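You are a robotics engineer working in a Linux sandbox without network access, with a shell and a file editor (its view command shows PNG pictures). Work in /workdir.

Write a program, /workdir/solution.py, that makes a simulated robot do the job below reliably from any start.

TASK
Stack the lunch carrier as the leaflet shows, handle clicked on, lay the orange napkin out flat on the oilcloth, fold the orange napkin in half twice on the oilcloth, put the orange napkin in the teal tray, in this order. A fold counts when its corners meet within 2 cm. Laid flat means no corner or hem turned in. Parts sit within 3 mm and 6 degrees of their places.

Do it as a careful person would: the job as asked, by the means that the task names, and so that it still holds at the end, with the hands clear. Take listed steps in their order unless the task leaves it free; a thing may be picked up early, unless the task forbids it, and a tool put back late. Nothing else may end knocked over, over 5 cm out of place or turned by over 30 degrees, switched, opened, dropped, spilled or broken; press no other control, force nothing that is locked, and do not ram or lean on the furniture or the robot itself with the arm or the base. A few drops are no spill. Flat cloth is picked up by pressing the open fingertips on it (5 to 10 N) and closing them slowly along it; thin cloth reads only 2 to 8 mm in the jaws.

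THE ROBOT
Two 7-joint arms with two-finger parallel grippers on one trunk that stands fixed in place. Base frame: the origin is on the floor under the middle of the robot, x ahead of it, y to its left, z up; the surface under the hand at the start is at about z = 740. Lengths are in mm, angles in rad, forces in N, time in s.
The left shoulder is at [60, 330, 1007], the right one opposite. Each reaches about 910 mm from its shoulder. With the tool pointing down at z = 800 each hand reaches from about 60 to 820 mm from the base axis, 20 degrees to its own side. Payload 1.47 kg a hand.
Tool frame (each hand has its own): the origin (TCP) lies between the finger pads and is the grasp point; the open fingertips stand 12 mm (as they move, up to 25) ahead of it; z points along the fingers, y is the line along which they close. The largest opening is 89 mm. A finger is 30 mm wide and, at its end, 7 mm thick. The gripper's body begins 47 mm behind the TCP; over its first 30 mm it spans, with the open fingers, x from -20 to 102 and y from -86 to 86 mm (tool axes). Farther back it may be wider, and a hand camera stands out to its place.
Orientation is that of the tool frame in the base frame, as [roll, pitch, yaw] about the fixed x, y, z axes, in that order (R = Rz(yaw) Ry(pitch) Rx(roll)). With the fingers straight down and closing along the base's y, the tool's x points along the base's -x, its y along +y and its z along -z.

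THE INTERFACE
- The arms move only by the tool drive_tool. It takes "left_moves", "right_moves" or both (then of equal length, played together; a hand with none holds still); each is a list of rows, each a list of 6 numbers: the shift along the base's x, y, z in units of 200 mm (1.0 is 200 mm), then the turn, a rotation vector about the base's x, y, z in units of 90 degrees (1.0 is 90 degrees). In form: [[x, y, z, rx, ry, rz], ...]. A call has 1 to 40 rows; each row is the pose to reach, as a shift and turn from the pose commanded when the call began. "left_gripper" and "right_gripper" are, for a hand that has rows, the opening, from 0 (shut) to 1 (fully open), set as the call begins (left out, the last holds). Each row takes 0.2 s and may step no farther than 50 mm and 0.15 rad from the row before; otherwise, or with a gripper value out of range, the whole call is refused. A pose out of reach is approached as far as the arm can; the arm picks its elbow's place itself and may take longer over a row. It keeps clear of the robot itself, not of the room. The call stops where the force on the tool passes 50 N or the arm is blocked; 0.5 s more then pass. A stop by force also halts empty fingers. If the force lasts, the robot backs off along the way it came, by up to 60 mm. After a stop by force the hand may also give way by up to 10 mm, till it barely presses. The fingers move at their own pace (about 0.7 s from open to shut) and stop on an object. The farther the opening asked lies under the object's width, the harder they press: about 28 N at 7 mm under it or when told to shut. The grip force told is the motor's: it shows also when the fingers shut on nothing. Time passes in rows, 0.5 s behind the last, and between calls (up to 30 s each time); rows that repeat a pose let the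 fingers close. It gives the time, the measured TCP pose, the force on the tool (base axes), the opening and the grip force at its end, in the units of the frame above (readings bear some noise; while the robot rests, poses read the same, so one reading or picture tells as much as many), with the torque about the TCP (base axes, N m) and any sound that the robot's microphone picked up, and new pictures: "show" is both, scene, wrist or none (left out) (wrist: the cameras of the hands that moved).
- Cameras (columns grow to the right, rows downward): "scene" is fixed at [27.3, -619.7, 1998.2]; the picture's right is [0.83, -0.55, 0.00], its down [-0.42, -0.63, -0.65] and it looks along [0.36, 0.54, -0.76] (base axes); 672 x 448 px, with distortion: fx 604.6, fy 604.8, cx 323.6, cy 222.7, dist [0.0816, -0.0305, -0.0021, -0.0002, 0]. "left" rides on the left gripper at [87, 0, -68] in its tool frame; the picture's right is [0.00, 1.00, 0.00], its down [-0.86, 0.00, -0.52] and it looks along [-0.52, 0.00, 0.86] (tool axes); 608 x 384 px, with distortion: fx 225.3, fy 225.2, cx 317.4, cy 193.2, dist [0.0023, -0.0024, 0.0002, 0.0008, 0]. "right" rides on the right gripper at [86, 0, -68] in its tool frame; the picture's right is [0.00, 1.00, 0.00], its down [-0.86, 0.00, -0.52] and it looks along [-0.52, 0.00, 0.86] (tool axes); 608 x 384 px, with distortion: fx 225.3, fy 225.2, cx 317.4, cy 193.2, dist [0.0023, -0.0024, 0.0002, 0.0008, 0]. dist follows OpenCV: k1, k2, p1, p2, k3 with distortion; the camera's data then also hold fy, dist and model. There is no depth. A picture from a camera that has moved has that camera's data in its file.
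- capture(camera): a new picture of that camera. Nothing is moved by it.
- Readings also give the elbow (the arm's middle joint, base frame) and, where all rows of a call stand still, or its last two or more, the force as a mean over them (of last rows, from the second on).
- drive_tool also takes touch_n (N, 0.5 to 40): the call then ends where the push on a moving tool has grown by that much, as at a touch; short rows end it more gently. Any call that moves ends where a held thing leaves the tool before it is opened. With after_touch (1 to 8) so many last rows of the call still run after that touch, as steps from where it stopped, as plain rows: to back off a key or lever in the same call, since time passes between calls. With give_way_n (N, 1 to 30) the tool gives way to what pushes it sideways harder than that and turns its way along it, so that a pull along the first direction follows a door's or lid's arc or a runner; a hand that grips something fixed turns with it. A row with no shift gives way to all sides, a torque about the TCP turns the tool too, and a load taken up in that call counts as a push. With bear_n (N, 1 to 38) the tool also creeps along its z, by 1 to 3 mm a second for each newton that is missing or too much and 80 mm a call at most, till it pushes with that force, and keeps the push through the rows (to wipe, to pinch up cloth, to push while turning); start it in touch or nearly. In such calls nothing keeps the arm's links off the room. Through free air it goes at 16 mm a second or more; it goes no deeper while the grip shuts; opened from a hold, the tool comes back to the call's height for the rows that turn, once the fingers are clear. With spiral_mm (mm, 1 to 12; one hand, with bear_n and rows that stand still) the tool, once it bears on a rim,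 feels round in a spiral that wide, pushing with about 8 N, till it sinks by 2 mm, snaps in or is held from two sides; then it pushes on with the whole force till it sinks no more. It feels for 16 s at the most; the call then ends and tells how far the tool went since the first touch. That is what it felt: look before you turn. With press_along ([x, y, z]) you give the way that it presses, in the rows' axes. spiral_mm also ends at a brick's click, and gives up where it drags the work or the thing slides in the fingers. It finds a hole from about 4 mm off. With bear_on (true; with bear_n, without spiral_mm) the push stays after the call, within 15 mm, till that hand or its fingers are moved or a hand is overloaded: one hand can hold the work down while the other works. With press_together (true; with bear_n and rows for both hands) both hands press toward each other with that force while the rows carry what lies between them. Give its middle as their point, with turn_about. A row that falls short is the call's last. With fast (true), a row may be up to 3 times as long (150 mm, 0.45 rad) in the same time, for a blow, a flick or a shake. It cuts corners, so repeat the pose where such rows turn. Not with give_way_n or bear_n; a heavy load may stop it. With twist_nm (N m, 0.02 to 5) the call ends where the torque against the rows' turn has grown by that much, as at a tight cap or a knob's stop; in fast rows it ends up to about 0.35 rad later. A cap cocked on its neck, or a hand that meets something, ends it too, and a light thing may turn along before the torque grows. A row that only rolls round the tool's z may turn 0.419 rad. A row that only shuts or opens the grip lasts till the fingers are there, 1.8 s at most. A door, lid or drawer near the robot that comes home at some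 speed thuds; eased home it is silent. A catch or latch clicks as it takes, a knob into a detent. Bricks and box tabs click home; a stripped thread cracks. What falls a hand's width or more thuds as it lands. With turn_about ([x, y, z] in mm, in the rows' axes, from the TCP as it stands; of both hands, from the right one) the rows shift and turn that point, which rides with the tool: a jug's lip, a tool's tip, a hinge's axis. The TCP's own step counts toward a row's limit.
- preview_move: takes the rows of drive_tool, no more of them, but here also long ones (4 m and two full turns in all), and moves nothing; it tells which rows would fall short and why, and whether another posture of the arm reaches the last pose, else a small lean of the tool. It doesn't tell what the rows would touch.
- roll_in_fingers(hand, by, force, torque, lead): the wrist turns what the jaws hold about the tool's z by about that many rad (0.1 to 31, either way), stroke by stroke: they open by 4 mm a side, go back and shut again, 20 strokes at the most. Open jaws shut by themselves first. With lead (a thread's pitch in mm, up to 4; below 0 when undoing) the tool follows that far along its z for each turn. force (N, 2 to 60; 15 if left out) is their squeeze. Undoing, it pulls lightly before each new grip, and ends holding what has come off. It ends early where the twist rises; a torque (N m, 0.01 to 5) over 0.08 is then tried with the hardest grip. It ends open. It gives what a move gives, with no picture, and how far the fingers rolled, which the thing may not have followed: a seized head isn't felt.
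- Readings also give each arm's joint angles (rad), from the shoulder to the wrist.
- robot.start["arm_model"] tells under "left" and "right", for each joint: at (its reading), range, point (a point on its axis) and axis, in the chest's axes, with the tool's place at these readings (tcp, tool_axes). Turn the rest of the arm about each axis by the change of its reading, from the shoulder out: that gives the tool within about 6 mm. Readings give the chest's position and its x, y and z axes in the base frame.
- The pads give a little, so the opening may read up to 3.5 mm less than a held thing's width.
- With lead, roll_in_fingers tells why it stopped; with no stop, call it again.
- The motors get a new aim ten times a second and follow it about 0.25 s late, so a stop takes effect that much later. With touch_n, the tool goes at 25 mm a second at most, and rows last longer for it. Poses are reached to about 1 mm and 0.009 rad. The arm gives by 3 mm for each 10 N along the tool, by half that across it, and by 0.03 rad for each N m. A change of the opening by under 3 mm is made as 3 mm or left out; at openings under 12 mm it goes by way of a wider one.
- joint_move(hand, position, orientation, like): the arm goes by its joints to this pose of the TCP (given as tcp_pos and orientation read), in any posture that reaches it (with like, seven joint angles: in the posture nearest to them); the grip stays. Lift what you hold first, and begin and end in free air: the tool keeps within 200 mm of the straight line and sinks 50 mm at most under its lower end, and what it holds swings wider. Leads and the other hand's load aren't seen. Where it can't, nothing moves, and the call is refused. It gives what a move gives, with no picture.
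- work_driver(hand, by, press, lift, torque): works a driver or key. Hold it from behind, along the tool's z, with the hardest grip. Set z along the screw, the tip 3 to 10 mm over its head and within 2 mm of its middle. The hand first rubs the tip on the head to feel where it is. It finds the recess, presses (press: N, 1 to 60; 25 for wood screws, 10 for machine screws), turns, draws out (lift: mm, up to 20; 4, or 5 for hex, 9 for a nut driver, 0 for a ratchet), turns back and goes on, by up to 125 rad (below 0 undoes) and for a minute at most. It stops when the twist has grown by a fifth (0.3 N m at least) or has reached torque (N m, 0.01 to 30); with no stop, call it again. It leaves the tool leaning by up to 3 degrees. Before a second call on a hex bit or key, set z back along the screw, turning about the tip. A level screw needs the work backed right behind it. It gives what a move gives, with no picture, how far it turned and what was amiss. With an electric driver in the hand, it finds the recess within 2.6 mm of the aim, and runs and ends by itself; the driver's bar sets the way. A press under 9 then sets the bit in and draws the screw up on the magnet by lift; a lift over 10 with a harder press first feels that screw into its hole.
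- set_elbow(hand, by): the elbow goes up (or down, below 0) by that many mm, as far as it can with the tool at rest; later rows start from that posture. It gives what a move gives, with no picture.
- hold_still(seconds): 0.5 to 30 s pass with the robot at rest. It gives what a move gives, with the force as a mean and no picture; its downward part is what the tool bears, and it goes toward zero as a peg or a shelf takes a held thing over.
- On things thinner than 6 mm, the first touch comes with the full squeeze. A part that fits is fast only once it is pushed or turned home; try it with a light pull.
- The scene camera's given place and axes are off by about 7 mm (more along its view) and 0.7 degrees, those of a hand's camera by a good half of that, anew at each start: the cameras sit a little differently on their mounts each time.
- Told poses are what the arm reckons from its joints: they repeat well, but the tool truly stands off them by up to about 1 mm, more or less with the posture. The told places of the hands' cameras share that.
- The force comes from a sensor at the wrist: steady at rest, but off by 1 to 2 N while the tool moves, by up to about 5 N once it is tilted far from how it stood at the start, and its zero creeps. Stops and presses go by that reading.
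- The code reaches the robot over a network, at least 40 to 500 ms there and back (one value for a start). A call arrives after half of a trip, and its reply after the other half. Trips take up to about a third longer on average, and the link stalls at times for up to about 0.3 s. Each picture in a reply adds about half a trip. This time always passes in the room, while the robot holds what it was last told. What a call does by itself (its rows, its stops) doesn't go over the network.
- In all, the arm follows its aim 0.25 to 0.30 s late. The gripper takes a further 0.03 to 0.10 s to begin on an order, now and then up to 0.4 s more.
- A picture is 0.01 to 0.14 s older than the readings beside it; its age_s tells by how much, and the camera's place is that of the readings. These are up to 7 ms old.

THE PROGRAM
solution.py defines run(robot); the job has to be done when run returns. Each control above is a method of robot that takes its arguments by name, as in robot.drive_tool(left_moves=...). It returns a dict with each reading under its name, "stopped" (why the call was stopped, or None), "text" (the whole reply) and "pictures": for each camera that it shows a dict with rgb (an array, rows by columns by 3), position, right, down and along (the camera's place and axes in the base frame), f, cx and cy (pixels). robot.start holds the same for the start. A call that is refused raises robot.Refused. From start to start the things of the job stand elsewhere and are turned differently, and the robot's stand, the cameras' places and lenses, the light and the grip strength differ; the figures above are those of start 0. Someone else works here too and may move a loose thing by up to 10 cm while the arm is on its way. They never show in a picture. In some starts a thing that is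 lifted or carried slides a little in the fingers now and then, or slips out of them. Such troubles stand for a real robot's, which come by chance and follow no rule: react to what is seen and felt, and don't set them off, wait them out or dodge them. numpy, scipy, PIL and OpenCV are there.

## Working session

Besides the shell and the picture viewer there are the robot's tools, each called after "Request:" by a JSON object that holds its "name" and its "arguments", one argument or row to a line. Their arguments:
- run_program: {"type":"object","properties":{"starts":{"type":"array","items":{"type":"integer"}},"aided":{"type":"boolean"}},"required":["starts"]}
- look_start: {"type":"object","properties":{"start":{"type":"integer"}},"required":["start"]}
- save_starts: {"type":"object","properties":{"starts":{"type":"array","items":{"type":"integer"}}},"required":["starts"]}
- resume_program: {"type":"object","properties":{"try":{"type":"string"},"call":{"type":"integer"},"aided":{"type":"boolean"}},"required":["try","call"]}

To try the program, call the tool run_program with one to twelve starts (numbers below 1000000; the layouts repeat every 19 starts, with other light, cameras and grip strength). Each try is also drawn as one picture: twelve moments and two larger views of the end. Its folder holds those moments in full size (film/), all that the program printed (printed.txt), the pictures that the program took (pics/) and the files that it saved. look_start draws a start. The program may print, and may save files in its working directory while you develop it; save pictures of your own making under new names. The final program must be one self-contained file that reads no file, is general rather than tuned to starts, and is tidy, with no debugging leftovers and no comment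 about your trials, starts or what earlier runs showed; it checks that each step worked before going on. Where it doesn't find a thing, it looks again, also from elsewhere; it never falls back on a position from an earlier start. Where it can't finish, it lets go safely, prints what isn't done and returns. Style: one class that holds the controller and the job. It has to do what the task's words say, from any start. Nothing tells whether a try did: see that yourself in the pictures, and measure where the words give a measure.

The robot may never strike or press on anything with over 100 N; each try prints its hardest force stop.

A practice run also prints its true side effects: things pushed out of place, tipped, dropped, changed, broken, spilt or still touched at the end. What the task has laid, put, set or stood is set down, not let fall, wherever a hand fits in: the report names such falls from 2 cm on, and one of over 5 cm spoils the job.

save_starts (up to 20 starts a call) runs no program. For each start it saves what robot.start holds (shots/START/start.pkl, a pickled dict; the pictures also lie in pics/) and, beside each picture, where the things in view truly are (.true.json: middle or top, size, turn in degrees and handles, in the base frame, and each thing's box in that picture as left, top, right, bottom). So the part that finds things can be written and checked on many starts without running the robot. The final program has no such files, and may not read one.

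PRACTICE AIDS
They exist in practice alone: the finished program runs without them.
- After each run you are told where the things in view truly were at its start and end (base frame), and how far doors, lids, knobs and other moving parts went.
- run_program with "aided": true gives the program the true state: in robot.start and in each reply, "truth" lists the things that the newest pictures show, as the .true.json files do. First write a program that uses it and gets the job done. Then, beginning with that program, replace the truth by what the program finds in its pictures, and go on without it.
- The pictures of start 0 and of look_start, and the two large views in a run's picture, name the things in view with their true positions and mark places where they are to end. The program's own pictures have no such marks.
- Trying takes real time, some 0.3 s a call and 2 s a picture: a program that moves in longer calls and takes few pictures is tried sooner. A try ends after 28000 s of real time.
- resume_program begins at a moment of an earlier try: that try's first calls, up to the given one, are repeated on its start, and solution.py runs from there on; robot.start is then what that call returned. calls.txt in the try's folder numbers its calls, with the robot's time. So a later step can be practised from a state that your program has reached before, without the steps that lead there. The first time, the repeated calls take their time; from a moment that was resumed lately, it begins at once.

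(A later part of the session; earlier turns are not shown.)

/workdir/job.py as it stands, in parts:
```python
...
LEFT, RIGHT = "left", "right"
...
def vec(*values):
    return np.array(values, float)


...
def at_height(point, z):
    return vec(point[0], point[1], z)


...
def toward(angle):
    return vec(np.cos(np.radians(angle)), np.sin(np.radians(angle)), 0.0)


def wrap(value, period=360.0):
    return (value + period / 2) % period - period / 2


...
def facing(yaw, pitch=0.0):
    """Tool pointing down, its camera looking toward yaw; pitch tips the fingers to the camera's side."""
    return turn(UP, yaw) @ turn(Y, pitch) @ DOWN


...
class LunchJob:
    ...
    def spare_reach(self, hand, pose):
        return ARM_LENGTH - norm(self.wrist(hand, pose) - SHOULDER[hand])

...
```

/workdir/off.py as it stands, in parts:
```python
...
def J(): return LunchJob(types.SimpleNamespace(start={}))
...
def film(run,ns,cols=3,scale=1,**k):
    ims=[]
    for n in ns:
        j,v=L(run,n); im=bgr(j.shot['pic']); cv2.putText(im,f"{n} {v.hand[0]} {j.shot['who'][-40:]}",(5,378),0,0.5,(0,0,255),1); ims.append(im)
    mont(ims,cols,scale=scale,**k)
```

```bash
cd /workdir && cat core.py tl.py; ls; tail -30 solution.py; ls runs
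```

```text
import numpy as np, cv2, pickle, time
from scipy.spatial.transform import Rotation as Rot
np.set_printoptions(precision=1,suppress=True,linewidth=160)
DOWN = np.diag([-1.,1,-1]); UP=np.array([0,0,1.]); CAM=np.array([86.5,0,-68.]); ALONG=np.array([-.518,0,.855])
def vec(*a): return np.array(a,float)
def unit(v): return np.asarray(v,float)/np.linalg.norm(v)
def turn(axis,deg): return Rot.from_rotvec(unit(axis)*np.radians(deg)).as_matrix()
def ori(yaw=0,pitch=0,roll=0): return turn(UP,yaw)@turn([0,1,0],pitch)@turn([1,0,0],roll)@DOWN
def frame(z,x):
    z=unit(z); y=unit(np.cross(z,x)); return np.array([np.cross(y,z),y,z]).T
class Core:
    def __init__(s,robot):
        s.robot=robot; s.state=dict(robot.start); s.n=0
    def note(s,r):
        s.state.update(r); return r
    def pose(s,h):
        return np.array(s.state[h+'_tcp_pos'],float), Rot.from_euler('xyz',s.state[h+'_orientation']).as_matrix()
    def split(s,h,R):
        z=R[:,2]; ax=np.cross(-UP,z); n=np.linalg.norm(ax)
        lean=ax/max(n,1e-9)*np.arctan2(n,-z[2])
        F=Rot.from_rotvec(-lean).as_matrix()@R@DOWN
        a=np.arctan2(F[1,0],F[0,0]); lo=np.radians(-15 if h=='right' else -345)
        return np.r_[lean[:2],(a-lo)%(2*np.pi)+lo]
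    def join(s,a):
        return Rot.from_rotvec([a[0],a[1],0]).as_matrix()@Rot.from_rotvec([0,0,a[2]]).as_matrix()@DOWN
    def path(s,goals,step=45,astep=0.13):
        """goals: hand -> list of (p,R)"""
        cur={h:s.pose(h) for h in goals}; out={h:[] for h in goals}
        for k in range(len(next(iter(goals.values())))):
            seg={};n=1
            for h in goals:
                p,R=goals[h][k]; p0,R0=cur[h]; p=p0 if p is None else np.array(p,float); R=R0 if R is None else R
                a0,a1=s.split(h,R0),s.split(h,R); seg[h]=(p0,p,a0,a1); cur[h]=(p,R)
                n=max(n,np.linalg.norm(p-p0)/step,(np.linalg.norm(a1[:2]-a0[:2])+abs(a1[2]-a0[2]))/astep)
            n=int(np.ceil(n-1e-6))
            for h,(p0,p,a0,a1) in seg.items():
                out[h]+=[(p0+(p-p0)*t,s.join(a0+(a1-a0)*t)) for t in np.arange(1,n+1)/n]
        return out
    def play(s,tracks,grips=None,**kw):
        n=len(next(iter(tracks.values()))); i=0; base={h:s.pose(h) for h in tracks}
        while i<n:
            j=min(n,i+40); rows={}
            for h,t in tracks.items():
                p0,R0=base[h]
                rows[h]=[np.r_[(p-p0)/200,Rot.from_matrix(R@R0.T).as_rotvec()/(np.pi/2)] for p,R in t[i:j]]
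                far=[k for k,r in enumerate(rows[h]) if np.linalg.norm(r[3:])>1.6]
                if far: j=i+far[0]
            a={h+'_moves':[r.tolist() for r in rows[h][:j-i]] for h in tracks}
            for h,g in (grips or {}).items(): a[h+'_gripper']=float(np.clip(g/89.,0,1))
            if j<n: r=s.note(s.robot.drive_tool(**a,**{k:v for k,v in kw.items() if k!='show'}))
            else: r=s.note(s.robot.drive_tool(**a,**kw))
            if r['stopped']: print('  stop:',r['stopped']); break
            base={h:t[j-1] for h,t in tracks.items()}; i=j
        return r
    def move(s,h,p=None,R=None,grip=None,step=45,hold=0,via=(),**kw):
        t=s.path({h:list(via)+[(p,R)]},step); t[h]+=t[h][-1:]*hold
        r=s.play(t,None if grip is None else {h:grip},**kw)
        if p is not None and not r['stopped'] and np.linalg.norm(s.pose(h)[0]-p)>4: print('  short',h,p,s.pose(h)[0],s.state[h+'_joint angles'])
        return r
    def both(s,left,right,grips=None,step=45,hold=0,**kw):
        t=s.path(dict(left=left,right=right),step)
        for h in t: t[h]+=t[h][-1:]*hold
        r=s.play(t,grips,**kw)
        for h in t:
            if not r['stopped'] and np.linalg.norm(s.pose(h)[0]-t[h][-1][0])>4: print('  short',h,t[h][-1][0],s.pose(h)[0],s.state[h+'_joint angles'])
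        return r
    def grip(s,h,g,n=1,**kw):
        return s.note(s.robot.drive_tool(**{h+'_moves':[[0]*6]*n,h+'_gripper':g/89.},**kw))
    def shot(s,c,name=None):
        r=s.note(s.robot.capture(camera=c)); p=r['pictures'][c]
        pickle.dump(dict(pic=p,state={k:v for k,v in s.state.items() if k not in('pictures','text')},keys=list(r)),open(f'shot_{name or s.n}.pkl','wb')); s.n+=1
        return p
    def truth(s,name):
        return next((t for t in s.state.get('truth',[]) if t['name']==name),None)
    def aim(s,target,dist,R):
        return np.array(target,float)-R@(ALONG*dist+CAM),R
    def tell(s,h,tag=''):
        t=s.state; print(tag,h,'t',t['time_s'],'p',t[h+'_tcp_pos'],'F',t[h+'_ft_force'],'gap',t[h+'_finger_gap'],'gf',t[h+'_finger_force'])
    def ext(s,g): return np.sqrt(55**2-(g/2-9)**2)-30
    def pinch(s,h,xy,yaw,g=40,force=6,z=740,steps=(30,20,12,0)):
        R=ori(yaw); e=s.ext(g)
        s.move(h,[xy[0],xy[1],z+e+14],R,grip=g,via=[([xy[0],xy[1],z+e+70],R)])
        s.move(h,[xy[0],xy[1],z+e-6],R,touch_n=3); s.tell(h,'touch')
        s.grip(h,g,3,bear_n=force); s.tell(h,'bear')
        for k in steps:
            if k<g: s.grip(h,k,2,bear_n=force)
        s.tell(h,'shut')
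    def rep(s,tag,cam='scene'):
        s.shot(cam,tag+cam[0]); t=s.truth('orange napkin'); print(tag,t and (t['own_corners'],t['lies_open'],t['top_z'])); return t
import pickle,cv2,numpy as np,glob,json,os
def S(run,name): return pickle.load(open(glob.glob(f'runs/{run}{"" if "_" in run else "*"}/shot_{name}.pkl')[0],'rb'))
def bgr(p): return np.ascontiguousarray(p['rgb'][:,:,::-1])
def mont(ims,cols=2,out='tmp/a.png',scale=1):
    ims=list(ims)
    h=max(i.shape[0] for i in ims); w=max(i.shape[1] for i in ims)
    ims=[cv2.copyMakeBorder(i if i.ndim==3 else cv2.cvtColor(i,cv2.COLOR_GRAY2BGR),0,h-i.shape[0],0,w-i.shape[1],cv2.BORDER_CONSTANT) for i in ims]
    while len(ims)%cols: ims.append(np.zeros_like(ims[0]))
    m=np.vstack([np.hstack(ims[i:i+cols]) for i in range(0,len(ims),cols)])
    if scale!=1: m=cv2.resize(m,None,fx=scale,fy=scale,interpolation=cv2.INTER_CUBIC if scale>1 else cv2.INTER_AREA)
    cv2.imwrite(out,m)
build.py
cal0.py
cal1.py
cal2.py
core.py
dev.py
exp.py
geo.py
job.py
lg
lib0.py
meas.py
off.py
pics
runs
shots
solution.py
src
start0
sub.py
t1.py
t2.py
t3.py
tl.py
tmp
            if h + '_moves' in a:
                self.log(who, h[0], len(a[h + '_moves']), self.pose(h)[0], 'F', self.force(h), 'gap', self.gap(h), {k: v for k, v in a.items() if not k.endswith(('moves', 'gripper'))} or '', 'STOP ' + s.split('hand):')[-1][:60] if s else '', 'j', np.array(t[h + '_joint angles']))
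        extra = [l for l in t['text'].splitlines() if not l.startswith(('time_s', 'left_', 'right_', 'chest', 'left joints allow', 'right joints allow', 'stopped in row'))]
        if extra: self.log('   text:', ' | '.join(extra)[:400])
        return s
    def gauge(self, hand, view, freedom=IN_PINCH):
        h = self.held[hand]; old = h.pose
        try: super().gauge(hand, view, freedom)
        finally:
            d = chain(inverse(old), h.pose); self.log('   gauge', h.name, d[0], np.degrees(Rotation.from_matrix(d[1]).as_rotvec()), 'support %.2f' % self.support([view], chain(view.tool, h.pose), SHAPES[h.name], 2))
    def spot(self, name, view):
        ok = super().spot(name, view); p = self.parts.get(name)
        self.log('   spot', name, ok, *((p[0], '%.1f' % heading(p[1][:, 0]), p[1][:, 2]) if ok else ()))
        return ok
    def tell(self, *names):
        for n in names:
            t = self.T.get(n); print(n, t and (t.get('centre'), t.get('yaw'), t.get('tilt'), t.get('foot_top_z')))
    def track(self, name, view, *a):
        ok = super().track(name, view, *a); p = self.parts[name]; v = self.past_load(view); o = self.shape_of(name)
        self.log('   track', name, ok, p[0], '%.1f' % heading(p[1][:, 0]), 'support %.2f seen %d/%d' % (self.support([v], p, o), self.trace(v, p, o)[3].sum(), len(o.edges)))
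        return ok
    def guard(self, *steps):
        try:
            for step in steps: step()
        except RuntimeError as e:
            print('FAIL', e); self.log('FAIL', e)
def run(robot):
    j=Dev(robot)
    j.guard(j.calibrate,*[lambda n=n:j.search(n) for n in (CARRIER,YELLOW,RED)],lambda:j.stack_pot(RED),lambda:j.stack_pot(YELLOW),j.put_lid,j.put_handle,lambda:j.search(CARRIER))
    print([l for l in open('log.txt') if 'text' in l])
002_start1
003_start1
004_start1
005_start1
005_start3
005_start4
005_start9
006_start1
006_start7
007_start12
007_start13
007_start15
007_start16
007_start25
007_start28
007_start4
007_start8
008_start0
008_start12
008_start15
008_start8
009_start1
009_start12
009_start8
010_start0
010_start12
010_start4
010_start8
```

View /workdir/start0/pics/000_scene.png

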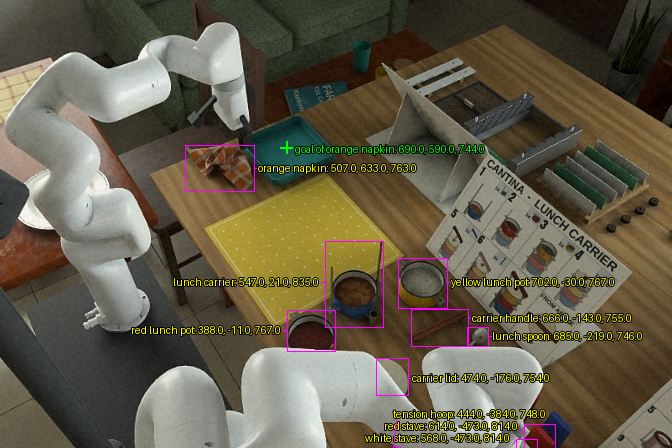

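```bash
cd /workdir && ./lg 010_start0 0 9999 | tail -45
```

```text
[117] take/set_gap r 2 [473.6 -175.4 778.1] F [-1.2 -0.4 6.9] gap 22.0
[118] put_lid/take r 2 [472.7 -175.5 792.6] F [0.1 0. -0.9] gap 22.0
[122] line_up/travel r 14 [546.2 38.5 980.9] F [0.1 -0.1 -0.8] gap 22.0
[122] LOOK 018 right guard/put_lid/line_up
[122] gauge lid [0.1 -0.2 0.2] [-0. 0.2 -0. ] support 0.92
[122] track carrier True [547.5 37.7 740. ] 178.9 support 0.63 seen 144/320
[123] put_lid/lower r 2 [547.2 38.4 953. ] F [0.1 -0.1 -0.6] gap 22.0
[125] put_lid/lower r 4 [546.4 38.7 938.1] F [0.3 -0.1 -1. ] gap 22.0
[126] put_lid/lower r 3 [546.7 38.7 921.8] F [0.3 0. 0.3] gap 22.0 {'touch_n': 4} STOP the force on the tool changed by as much as was asked; the
[128] let_go/set_gap r 2 [546.8 38.7 921.8] F [0.2 -0.1 0. ] gap 43.7
[129] put_lid/let_go r 4 [545.9 38.6 981.9] F [0.2 0.1 -0.2] gap 43.7
[132] look_at/travel r 7 [589.5 -99.9 1040.1] F [0.2 -0.2 0.1] gap 0.0
[132] LOOK 019 right take/search/look_at
[132] spot handle True [665.8 -142.8 740. ] -4.7 [0. 0. 1.]
[134] take/travel r 9 [664.9 -143. 884.1] F [0.1 -0.3 -0.2] gap 33.8
[134] LOOK 020 right guard/put_handle/take
[134] track handle True [665.5 -142.8 740. ] -4.8 support 0.84 seen 64/80
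[136] put_handle/take r 5 [664.9 -142.4 803.6] F [0.2 -0.3 -0.4] gap 33.8
[139] put_handle/take r 2 [664.7 -142.7 774.3] F [0.2 -0.2 -0.2] gap 33.8 {'touch_n': 6}
[140] take/set_gap r 2 [664.7 -142.7 774.5] F [0. -0.2 -0.4] gap 17.9
[141] put_handle/take r 2 [664.3 -142.8 789.6] F [0.1 -0.2 -0.8] gap 17.9
[145] line_up/travel r 14 [545.9 37.5 977.7] F [0.2 -0.1 -0.8] gap 17.9
[145] LOOK 021 right guard/put_handle/line_up
[145] gauge handle [0.4 -0.4 -0.2] [0. 0.7 -0.1] support 0.88
[145] track carrier True [547.2 37.7 740. ] 178.7 support 0.78 seen 78/284
[146] put_handle/lower r 3 [545.4 38.3 972. ] F [0.1 -0.4 -0.9] gap 17.9
[148] put_handle/lower r 4 [545.8 38.5 953.5] F [0. -0.3 0.5] gap 17.9 {'touch_n': 4} STOP the force on the tool changed by as much as was asked; the
[148] LOOK 022 right run/guard/put_handle
[151] put_handle/set_gap r 10 [546.7 38.6 947. ] F [-3.5 -7.8 26.2] gap 17.5 {'bear_n': 30, 'press_along': [0, 0, -1]}
[151] text: heard: snap
[151] LOOK 023 right run/guard/put_handle
[154] let_go/set_gap r 2 [546.6 38.4 946.9] F [0.5 -0.1 -0.3] gap 33.4
[156] put_handle/let_go r 4 [544.9 38.1 988.2] F [0.2 -0.2 -0.6] gap 33.4
[158] look_at/travel r 6 [567.4 37.3 1039.2] F [0.2 -0.4 0. ] gap 0.0
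[158] LOOK 024 right <lambda>/search/look_at
[158] spot carrier False
[162] look_at/travel r 15 [554. 19.1 1039.7] F [0.1 -0.8 0. ] gap 0.0
[162] LOOK 025 right <lambda>/search/look_at
[162] spot carrier False
[166] look_at/travel r 15 [590.8 -100.2 1039.8] F [0.2 -0.6 0. ] gap 0.0
[166] LOOK 026 right <lambda>/search/look_at
[166] spot carrier False
[170] look_at/travel r 15 [446.8 -38.9 1040. ] F [0.3 -0.9 -0.1] gap 0.0
[170] LOOK 027 right <lambda>/search/look_at
[170] spot carrier True [547.7 37.7 739.9] 178.5 [-0. -0. 1.]
```

```bash
cd /workdir && python -c "
from off import *
film('010_start0',[21,22,23,24,25,27],cols=2)
" && cat runs/010_start0/calls.txt | tail -30 | cut -c1-150; cat runs/010_start0/printed.txt | tail -20; cat shots/0/*/000_scene.true.json 2>/dev/null | head -5; ls shots/0 shots/0/*
```

```text
64 123.2 s drive_tool
65 124.8 s drive_tool
66 126.5 s drive_tool
67 127.9 s drive_tool
68 129.4 s drive_tool
69 131.5 s drive_tool
70 131.8 s capture
71 134.4 s drive_tool
72 134.6 s capture
73 136.5 s drive_tool
74 138.6 s drive_tool
75 140.1 s drive_tool
76 141.3 s drive_tool
77 144.8 s drive_tool
78 145.0 s capture
79 146.5 s drive_tool
80 148.3 s drive_tool
81 148.5 s capture
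82 151.4 s drive_tool
83 151.6 s capture
84 154.3 s drive_tool
85 155.8 s drive_tool
86 157.8 s drive_tool
87 158.0 s capture
88 161.9 s drive_tool
89 162.1 s capture
90 166.1 s drive_tool
91 166.3 s capture
92 170.2 s drive_tool
93 170.4 s capture
['[151]    text: heard: snap\n']
{"time_s": 0.0, "things": [{"name": "lunch carrier", "centre": [547.0, 21.0, 835.0], "size": [158.0, 145.0, 191.0], "yaw": -1.0, "tilt": 0, "foot_top_z": [740.0, 931.0], "box": [325, 241, 383, 327]}, {"name": "red lunch pot", "centre": [388.0, -11.0, 767.0], "size": [158.0, 111.0, 54.0], "yaw": -90.0, "tilt": 0, "foot_top_z": [740.0, 794.0], "box": [287, 310, 335, 351]}, {"name": "yellow lunch pot", "centre": [702.0, -30.0, 767.0], "size": [158.0, 111.0, 54.0], "yaw": -90.0, "tilt": 0, "foot_top_z": [740.0, 794.0], "box": [398, 258, 447, 308]}, {"name": "carrier lid", "centre": [474.0, -176.0, 754.0], "size": [112.0, 112.0, 29.0], "yaw": -88.0, "tilt": 0, "foot_top_z": [740.0, 769.0], "box": [376, 358, 408, 395]}, {"name": "lunch spoon", "centre": [685.0, -219.0, 746.0], "size": [32.0, 12.0, 151.0], "yaw": 101.0, "tilt": 90, "foot_top_z": [737.0, 755.0], "box": [467, 327, 488, 346]}, {"name": "carrier handle", "centre": [666.0, -143.0, 755.0], "size": [154.0, 18.0, 30.0], "yaw": -5.0, "tilt": 0, "foot_top_z": [740.0, 770.0], "box": [411, 309, 468, 346]}, {"name": "orange napkin", "centre": [507.0, 633.0, 763.0], "corners": [[429.0, 754.0, 768.0], [503.0, 523.0, 741.0], [567.0, 632.0, 758.0], [439.0, 764.0, 764.0]], "top_z": 816.0, "own_corners": [[549.0, 615.0, 741.0], [503.0, 523.0, 741.0], [532.0, 637.0, 816.0], [439.0, 764.0, 764.0]], "lies_open": 0.21, "box": [185, 145, 254, 191]}, {"name": "oilcloth", "top": [540.0, 270.0, 740.0], "size": [380.0, 400.0], "yaw": -90.0}, {"name": "lunch tray",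 "top": [690.0, 590.0, 744.0], "size": [212.0, 212.0], "yaw": -90.0}, {"name": "white stave", "centre": [568.0, -473.0, 814.0], "size": [47.0, 11.0, 132.0], "yaw": -90.0, "tilt": 0, "foot_top_z": [748.0, 880.0], "box": [516, 439, 537, 455]}, {"name": "blue stave", "centre": [568.0, -395.0, 814.0], "size": [47.0, 11.0, 132.0], "yaw": -90.0, "tilt": 0, "foot_top_z": [748.0, 880.0]}, {"name": "red stave", "centre": [614.0, -473.0, 814.0], "size": [47.0, 11.0, 132.0], "yaw": -90.0, "tilt": 0, "foot_top_z": [748.0, 880.0], "box": [524, 424, 555, 456]}, {"name": "white stave", "centre": [614.0, -395.0, 814.0], "size": [47.0, 11.0, 132.0], "yaw": -90.0, "tilt": 0, "foot_top_z": [748.0, 880.0]}, {"name": "red stave", "centre": [568.0, -317.0, 814.0], "size": [47.0, 11.0, 132.0], "yaw": -90.0, "tilt": 0, "foot_top_z": [748.0, 880.0]}, {"name": "tension hoop", "centre": [444.0, -384.0, 748.0], "size": [204.0, 196.0, 16.0], "yaw": -60.0, "tilt": 0, "foot_top_z": [740.0, 756.0], "box": [393, 446, 400, 454]}, {"name": "blue stave", "centre": [614.0, -317.0, 814.0], "size": [47.0, 11.0, 132.0], "yaw": -90.0, "tilt": 0, "foot_top_z": [748.0, 880.0]}]}shots/0/start.pkl

shots/0:
pics
start.pkl

shots/0/pics:
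000_left.json
000_left.png
000_left.true.json
000_right.json
000_right.png
000_right.true.json
000_scene.json
000_scene.png
000_scene.true.json
```

View /workdir/tmp/a.png

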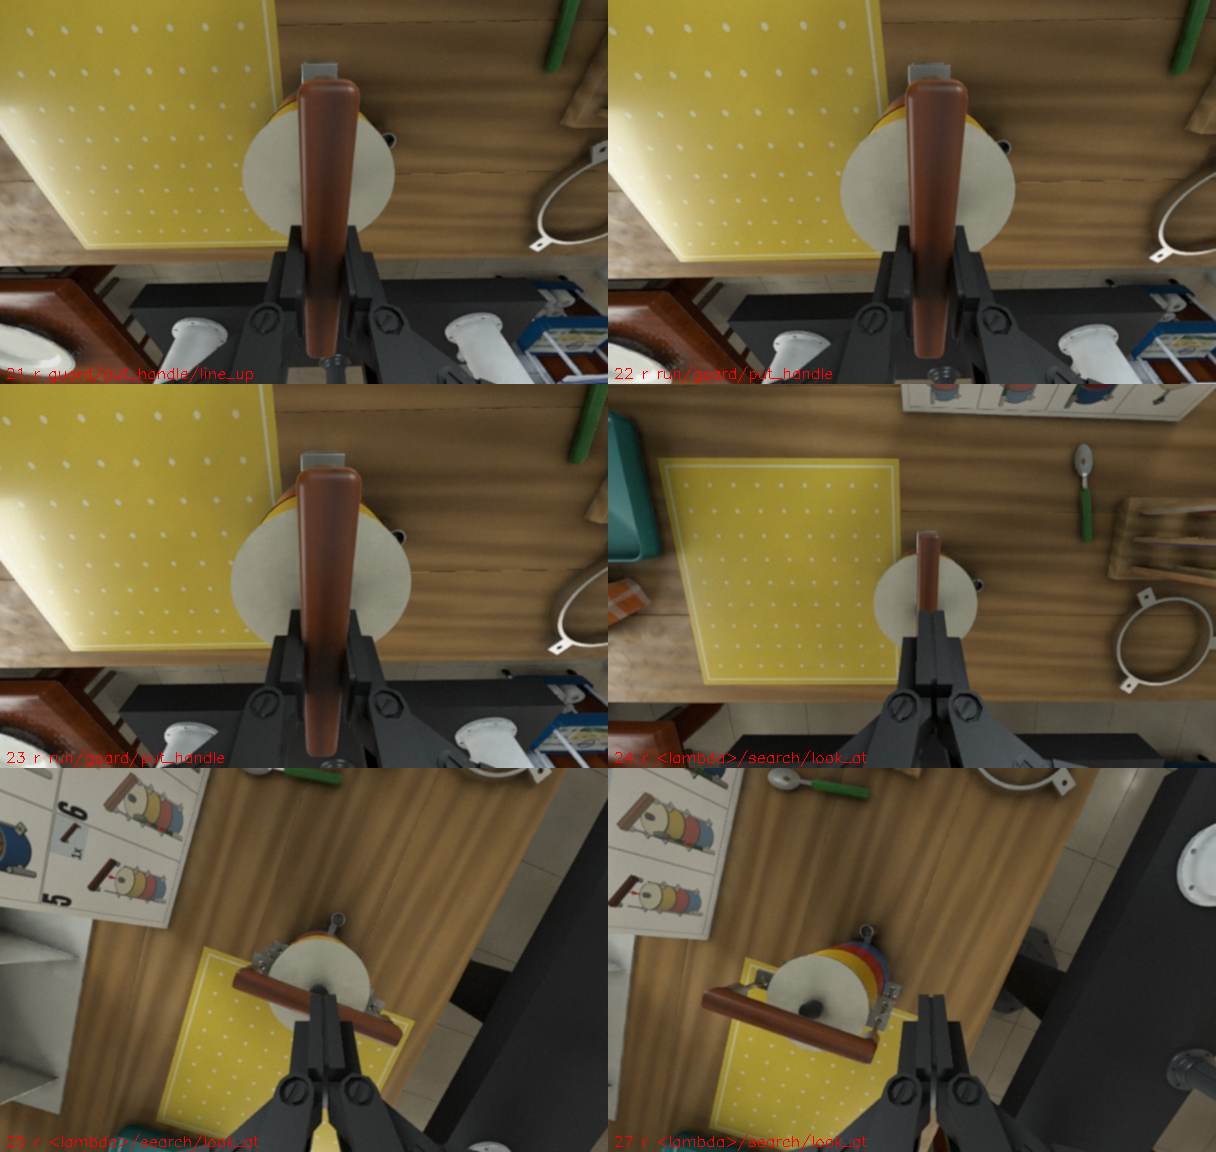

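```bash
cd /workdir && cat > t1.py <<'E'
from off import *
j=J()
for k in range(19):
    T={}
    for f in glob.glob(f'shots/{k}/pics/*.true.json'):
        T.update({t['name']:t for t in json.load(open(f))['things']})
    c=T['lunch carrier']; d=toward(c['yaw']-90); p=vec(*c['centre'])-17.25*d; s=p+80*d
    sp=T.get('lunch spoon'); h=T.get('carrier handle'); o=T['oilcloth']['top']
    po=(at_height(s,935),facing(180))
    print(k,'oil',o[:2],'car',p[:2].round(),'sockdir',round(wrap(c['yaw']-90)),'reach L %.0f R %.0f'%(j.spare_reach(LEFT,po),j.spare_reach(RIGHT,po)),'spoon',sp and (sp['centre'][:2],sp['yaw']),'handle',h and (h['centre'],h['yaw'],h['tilt']), 'nap',T['orange napkin']['centre'][:2],T['orange napkin']['lies_open'])
E
python t1.py; python -c "
import pickle; s=pickle.load(open('/workdir/runs/010_start0/shot_023.pkl','rb')); print(list(s['state']))"
```

```text
0 oil [540.0, 270.0] car [547.  38.] sockdir -91 reach L 84 R 129 spoon ([685.0, -219.0], 101.0) handle ([666.0, -143.0, 755.0], -5.0, 0) nap [507.0, 633.0] 0.21
1 oil [540.0, 320.0] car [562.  28.] sockdir 177 reach L 174 R 137 spoon ([680.0, -181.0], 93.0) handle ([658.0, -104.0, 755.0], -3.0, 0) nap [426.0, 572.0] 0.16
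2 oil [540.0, 320.0] car [561.  34.] sockdir 176 reach L 178 R 133 spoon ([637.0, -163.0], 90.0) handle ([698.0, -118.0, 755.0], 1.0, 0) nap [401.0, 645.0] 0.18
3 oil [540.0, 320.0] car [570.  25.] sockdir 176 reach L 167 R 132 spoon ([637.0, -163.0], 90.0) handle ([678.0, -116.0, 755.0], 4.0, 0) nap [420.0, 675.0] 0.2
4 oil [540.0, 320.0] car [564.  29.] sockdir 174 reach L 175 R 132 spoon ([673.0, -181.0], 102.0) handle ([659.0, -102.0, 755.0], 8.0, 0) nap [486.0, 619.0] 0.2
5 oil [540.0, 320.0] car [565.  20.] sockdir -180 reach L 165 R 142 spoon ([659.0, -163.0], 90.0) handle ([673.0, -96.0, 755.0], -2.0, 0) nap [444.0, 621.0] 0.17
6 oil [540.0, 270.0] car [565. -12.] sockdir -178 reach L 145 R 162 spoon ([677.0, -214.0], 94.0) handle ([663.0, -146.0, 755.0], 8.0, 0) nap [472.0, 577.0] 0.2
7 oil [540.0, 220.0] car [565. -80.] sockdir -180 reach L 104 R 195 spoon ([638.0, -263.0], 90.0) handle ([668.0, -197.0, 755.0], -8.0, 0) nap [466.0, 505.0] 0.19
8 oil [590.0, 220.0] car [615. -80.] sockdir -180 reach L 69 R 155 spoon ([756.0, -267.0], 91.0) handle ([741.0, -201.0, 755.0], 4.0, 0) nap [519.0, 525.0] 0.18
9 oil [540.0, 320.0] car [565.  51.] sockdir -175 reach L 177 R 128 spoon ([637.0, -163.0], 90.0) handle ([638.0, -110.0, 749.0], 2.0, 90) nap [473.0, 607.0] 0.2
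10 oil [540.0, 320.0] car [573.  27.] sockdir -178 reach L 161 R 134 spoon ([614.0, -163.0], 90.0) handle ([681.0, -115.0, 755.0], -2.0, 0) nap [492.0, 638.0] 0.18
11 oil [540.0, 220.0] car [565. -39.] sockdir 177 reach L 133 R 173 spoon ([638.0, -263.0], 90.0) handle ([645.0, -206.0, 755.0], -12.0, 0) nap [438.0, 539.0] 0.19
12 oil [540.0, 320.0] car [534.  23.] sockdir 1 reach L 65 R 41 spoon ([699.0, -185.0], 99.0) handle ([621.0, -107.0, 749.0], -9.0, 90) nap [457.0, 603.0] 0.21
13 oil [540.0, 270.0] car [566.   3.] sockdir 176 reach L 158 R 148 spoon ([637.0, -213.0], 90.0) handle ([658.0, -164.0, 749.0], -175.0, 90) nap [442.0, 609.0] 0.19
14 oil [540.0, 320.0] car [561.  37.] sockdir -178 reach L 175 R 136 spoon ([683.0, -166.0], 89.0) handle ([619.0, -108.0, 749.0], -4.0, 90) nap [479.0, 633.0] 0.24
15 oil [540.0, 220.0] car [565. -80.] sockdir -180 reach L 104 R 195 spoon ([692.0, -247.0], 87.0) handle ([646.0, -196.0, 755.0], -3.0, 0) nap [480.0, 498.0] 0.18
16 oil [540.0, 220.0] car [538.  -5.] sockdir 2 reach L 49 R 51 spoon ([655.0, -247.0], 93.0) handle ([681.0, -189.0, 755.0], -4.0, 0) nap [445.0, 478.0] 0.18
17 oil [540.0, 270.0] car [565. -30.] sockdir -180 reach L 136 R 170 spoon ([637.0, -213.0], 90.0) handle ([630.0, -146.0, 749.0], 175.0, 90) nap [491.0, 612.0] 0.25
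18 oil [540.0, 320.0] car [570.  36.] sockdir -176 reach L 167 R 132 spoon ([687.0, -188.0], 90.0) handle ([676.0, -97.0, 755.0], 2.0, 0) nap [471.0, 622.0] 0.2
['stopped', 'time_s', 'left_tcp_pos', 'left_orientation', 'left_ft_force', 'left_wrist_torque', 'left_finger_gap', 'left_finger_force', 'left_joint angles', 'left_elbow', 'right_tcp_pos', 'right_orientation', 'right_ft_force', 'right_wrist_torque', 'right_finger_gap', 'right_finger_force', 'right_joint angles', 'right_elbow', 'chest position', 'chest axes', 'arm_model', "left joints allow a turn about the tool's z of", "right joints allow a turn about the tool's z of", 'left_mean force', 'right_mean force', 'stopped in row 14 (right hand)', 'stopped in row 8 (right hand)', 'stopped in row 3 (right hand)', 'stopped in row 4 (right hand)', 'heard']
```

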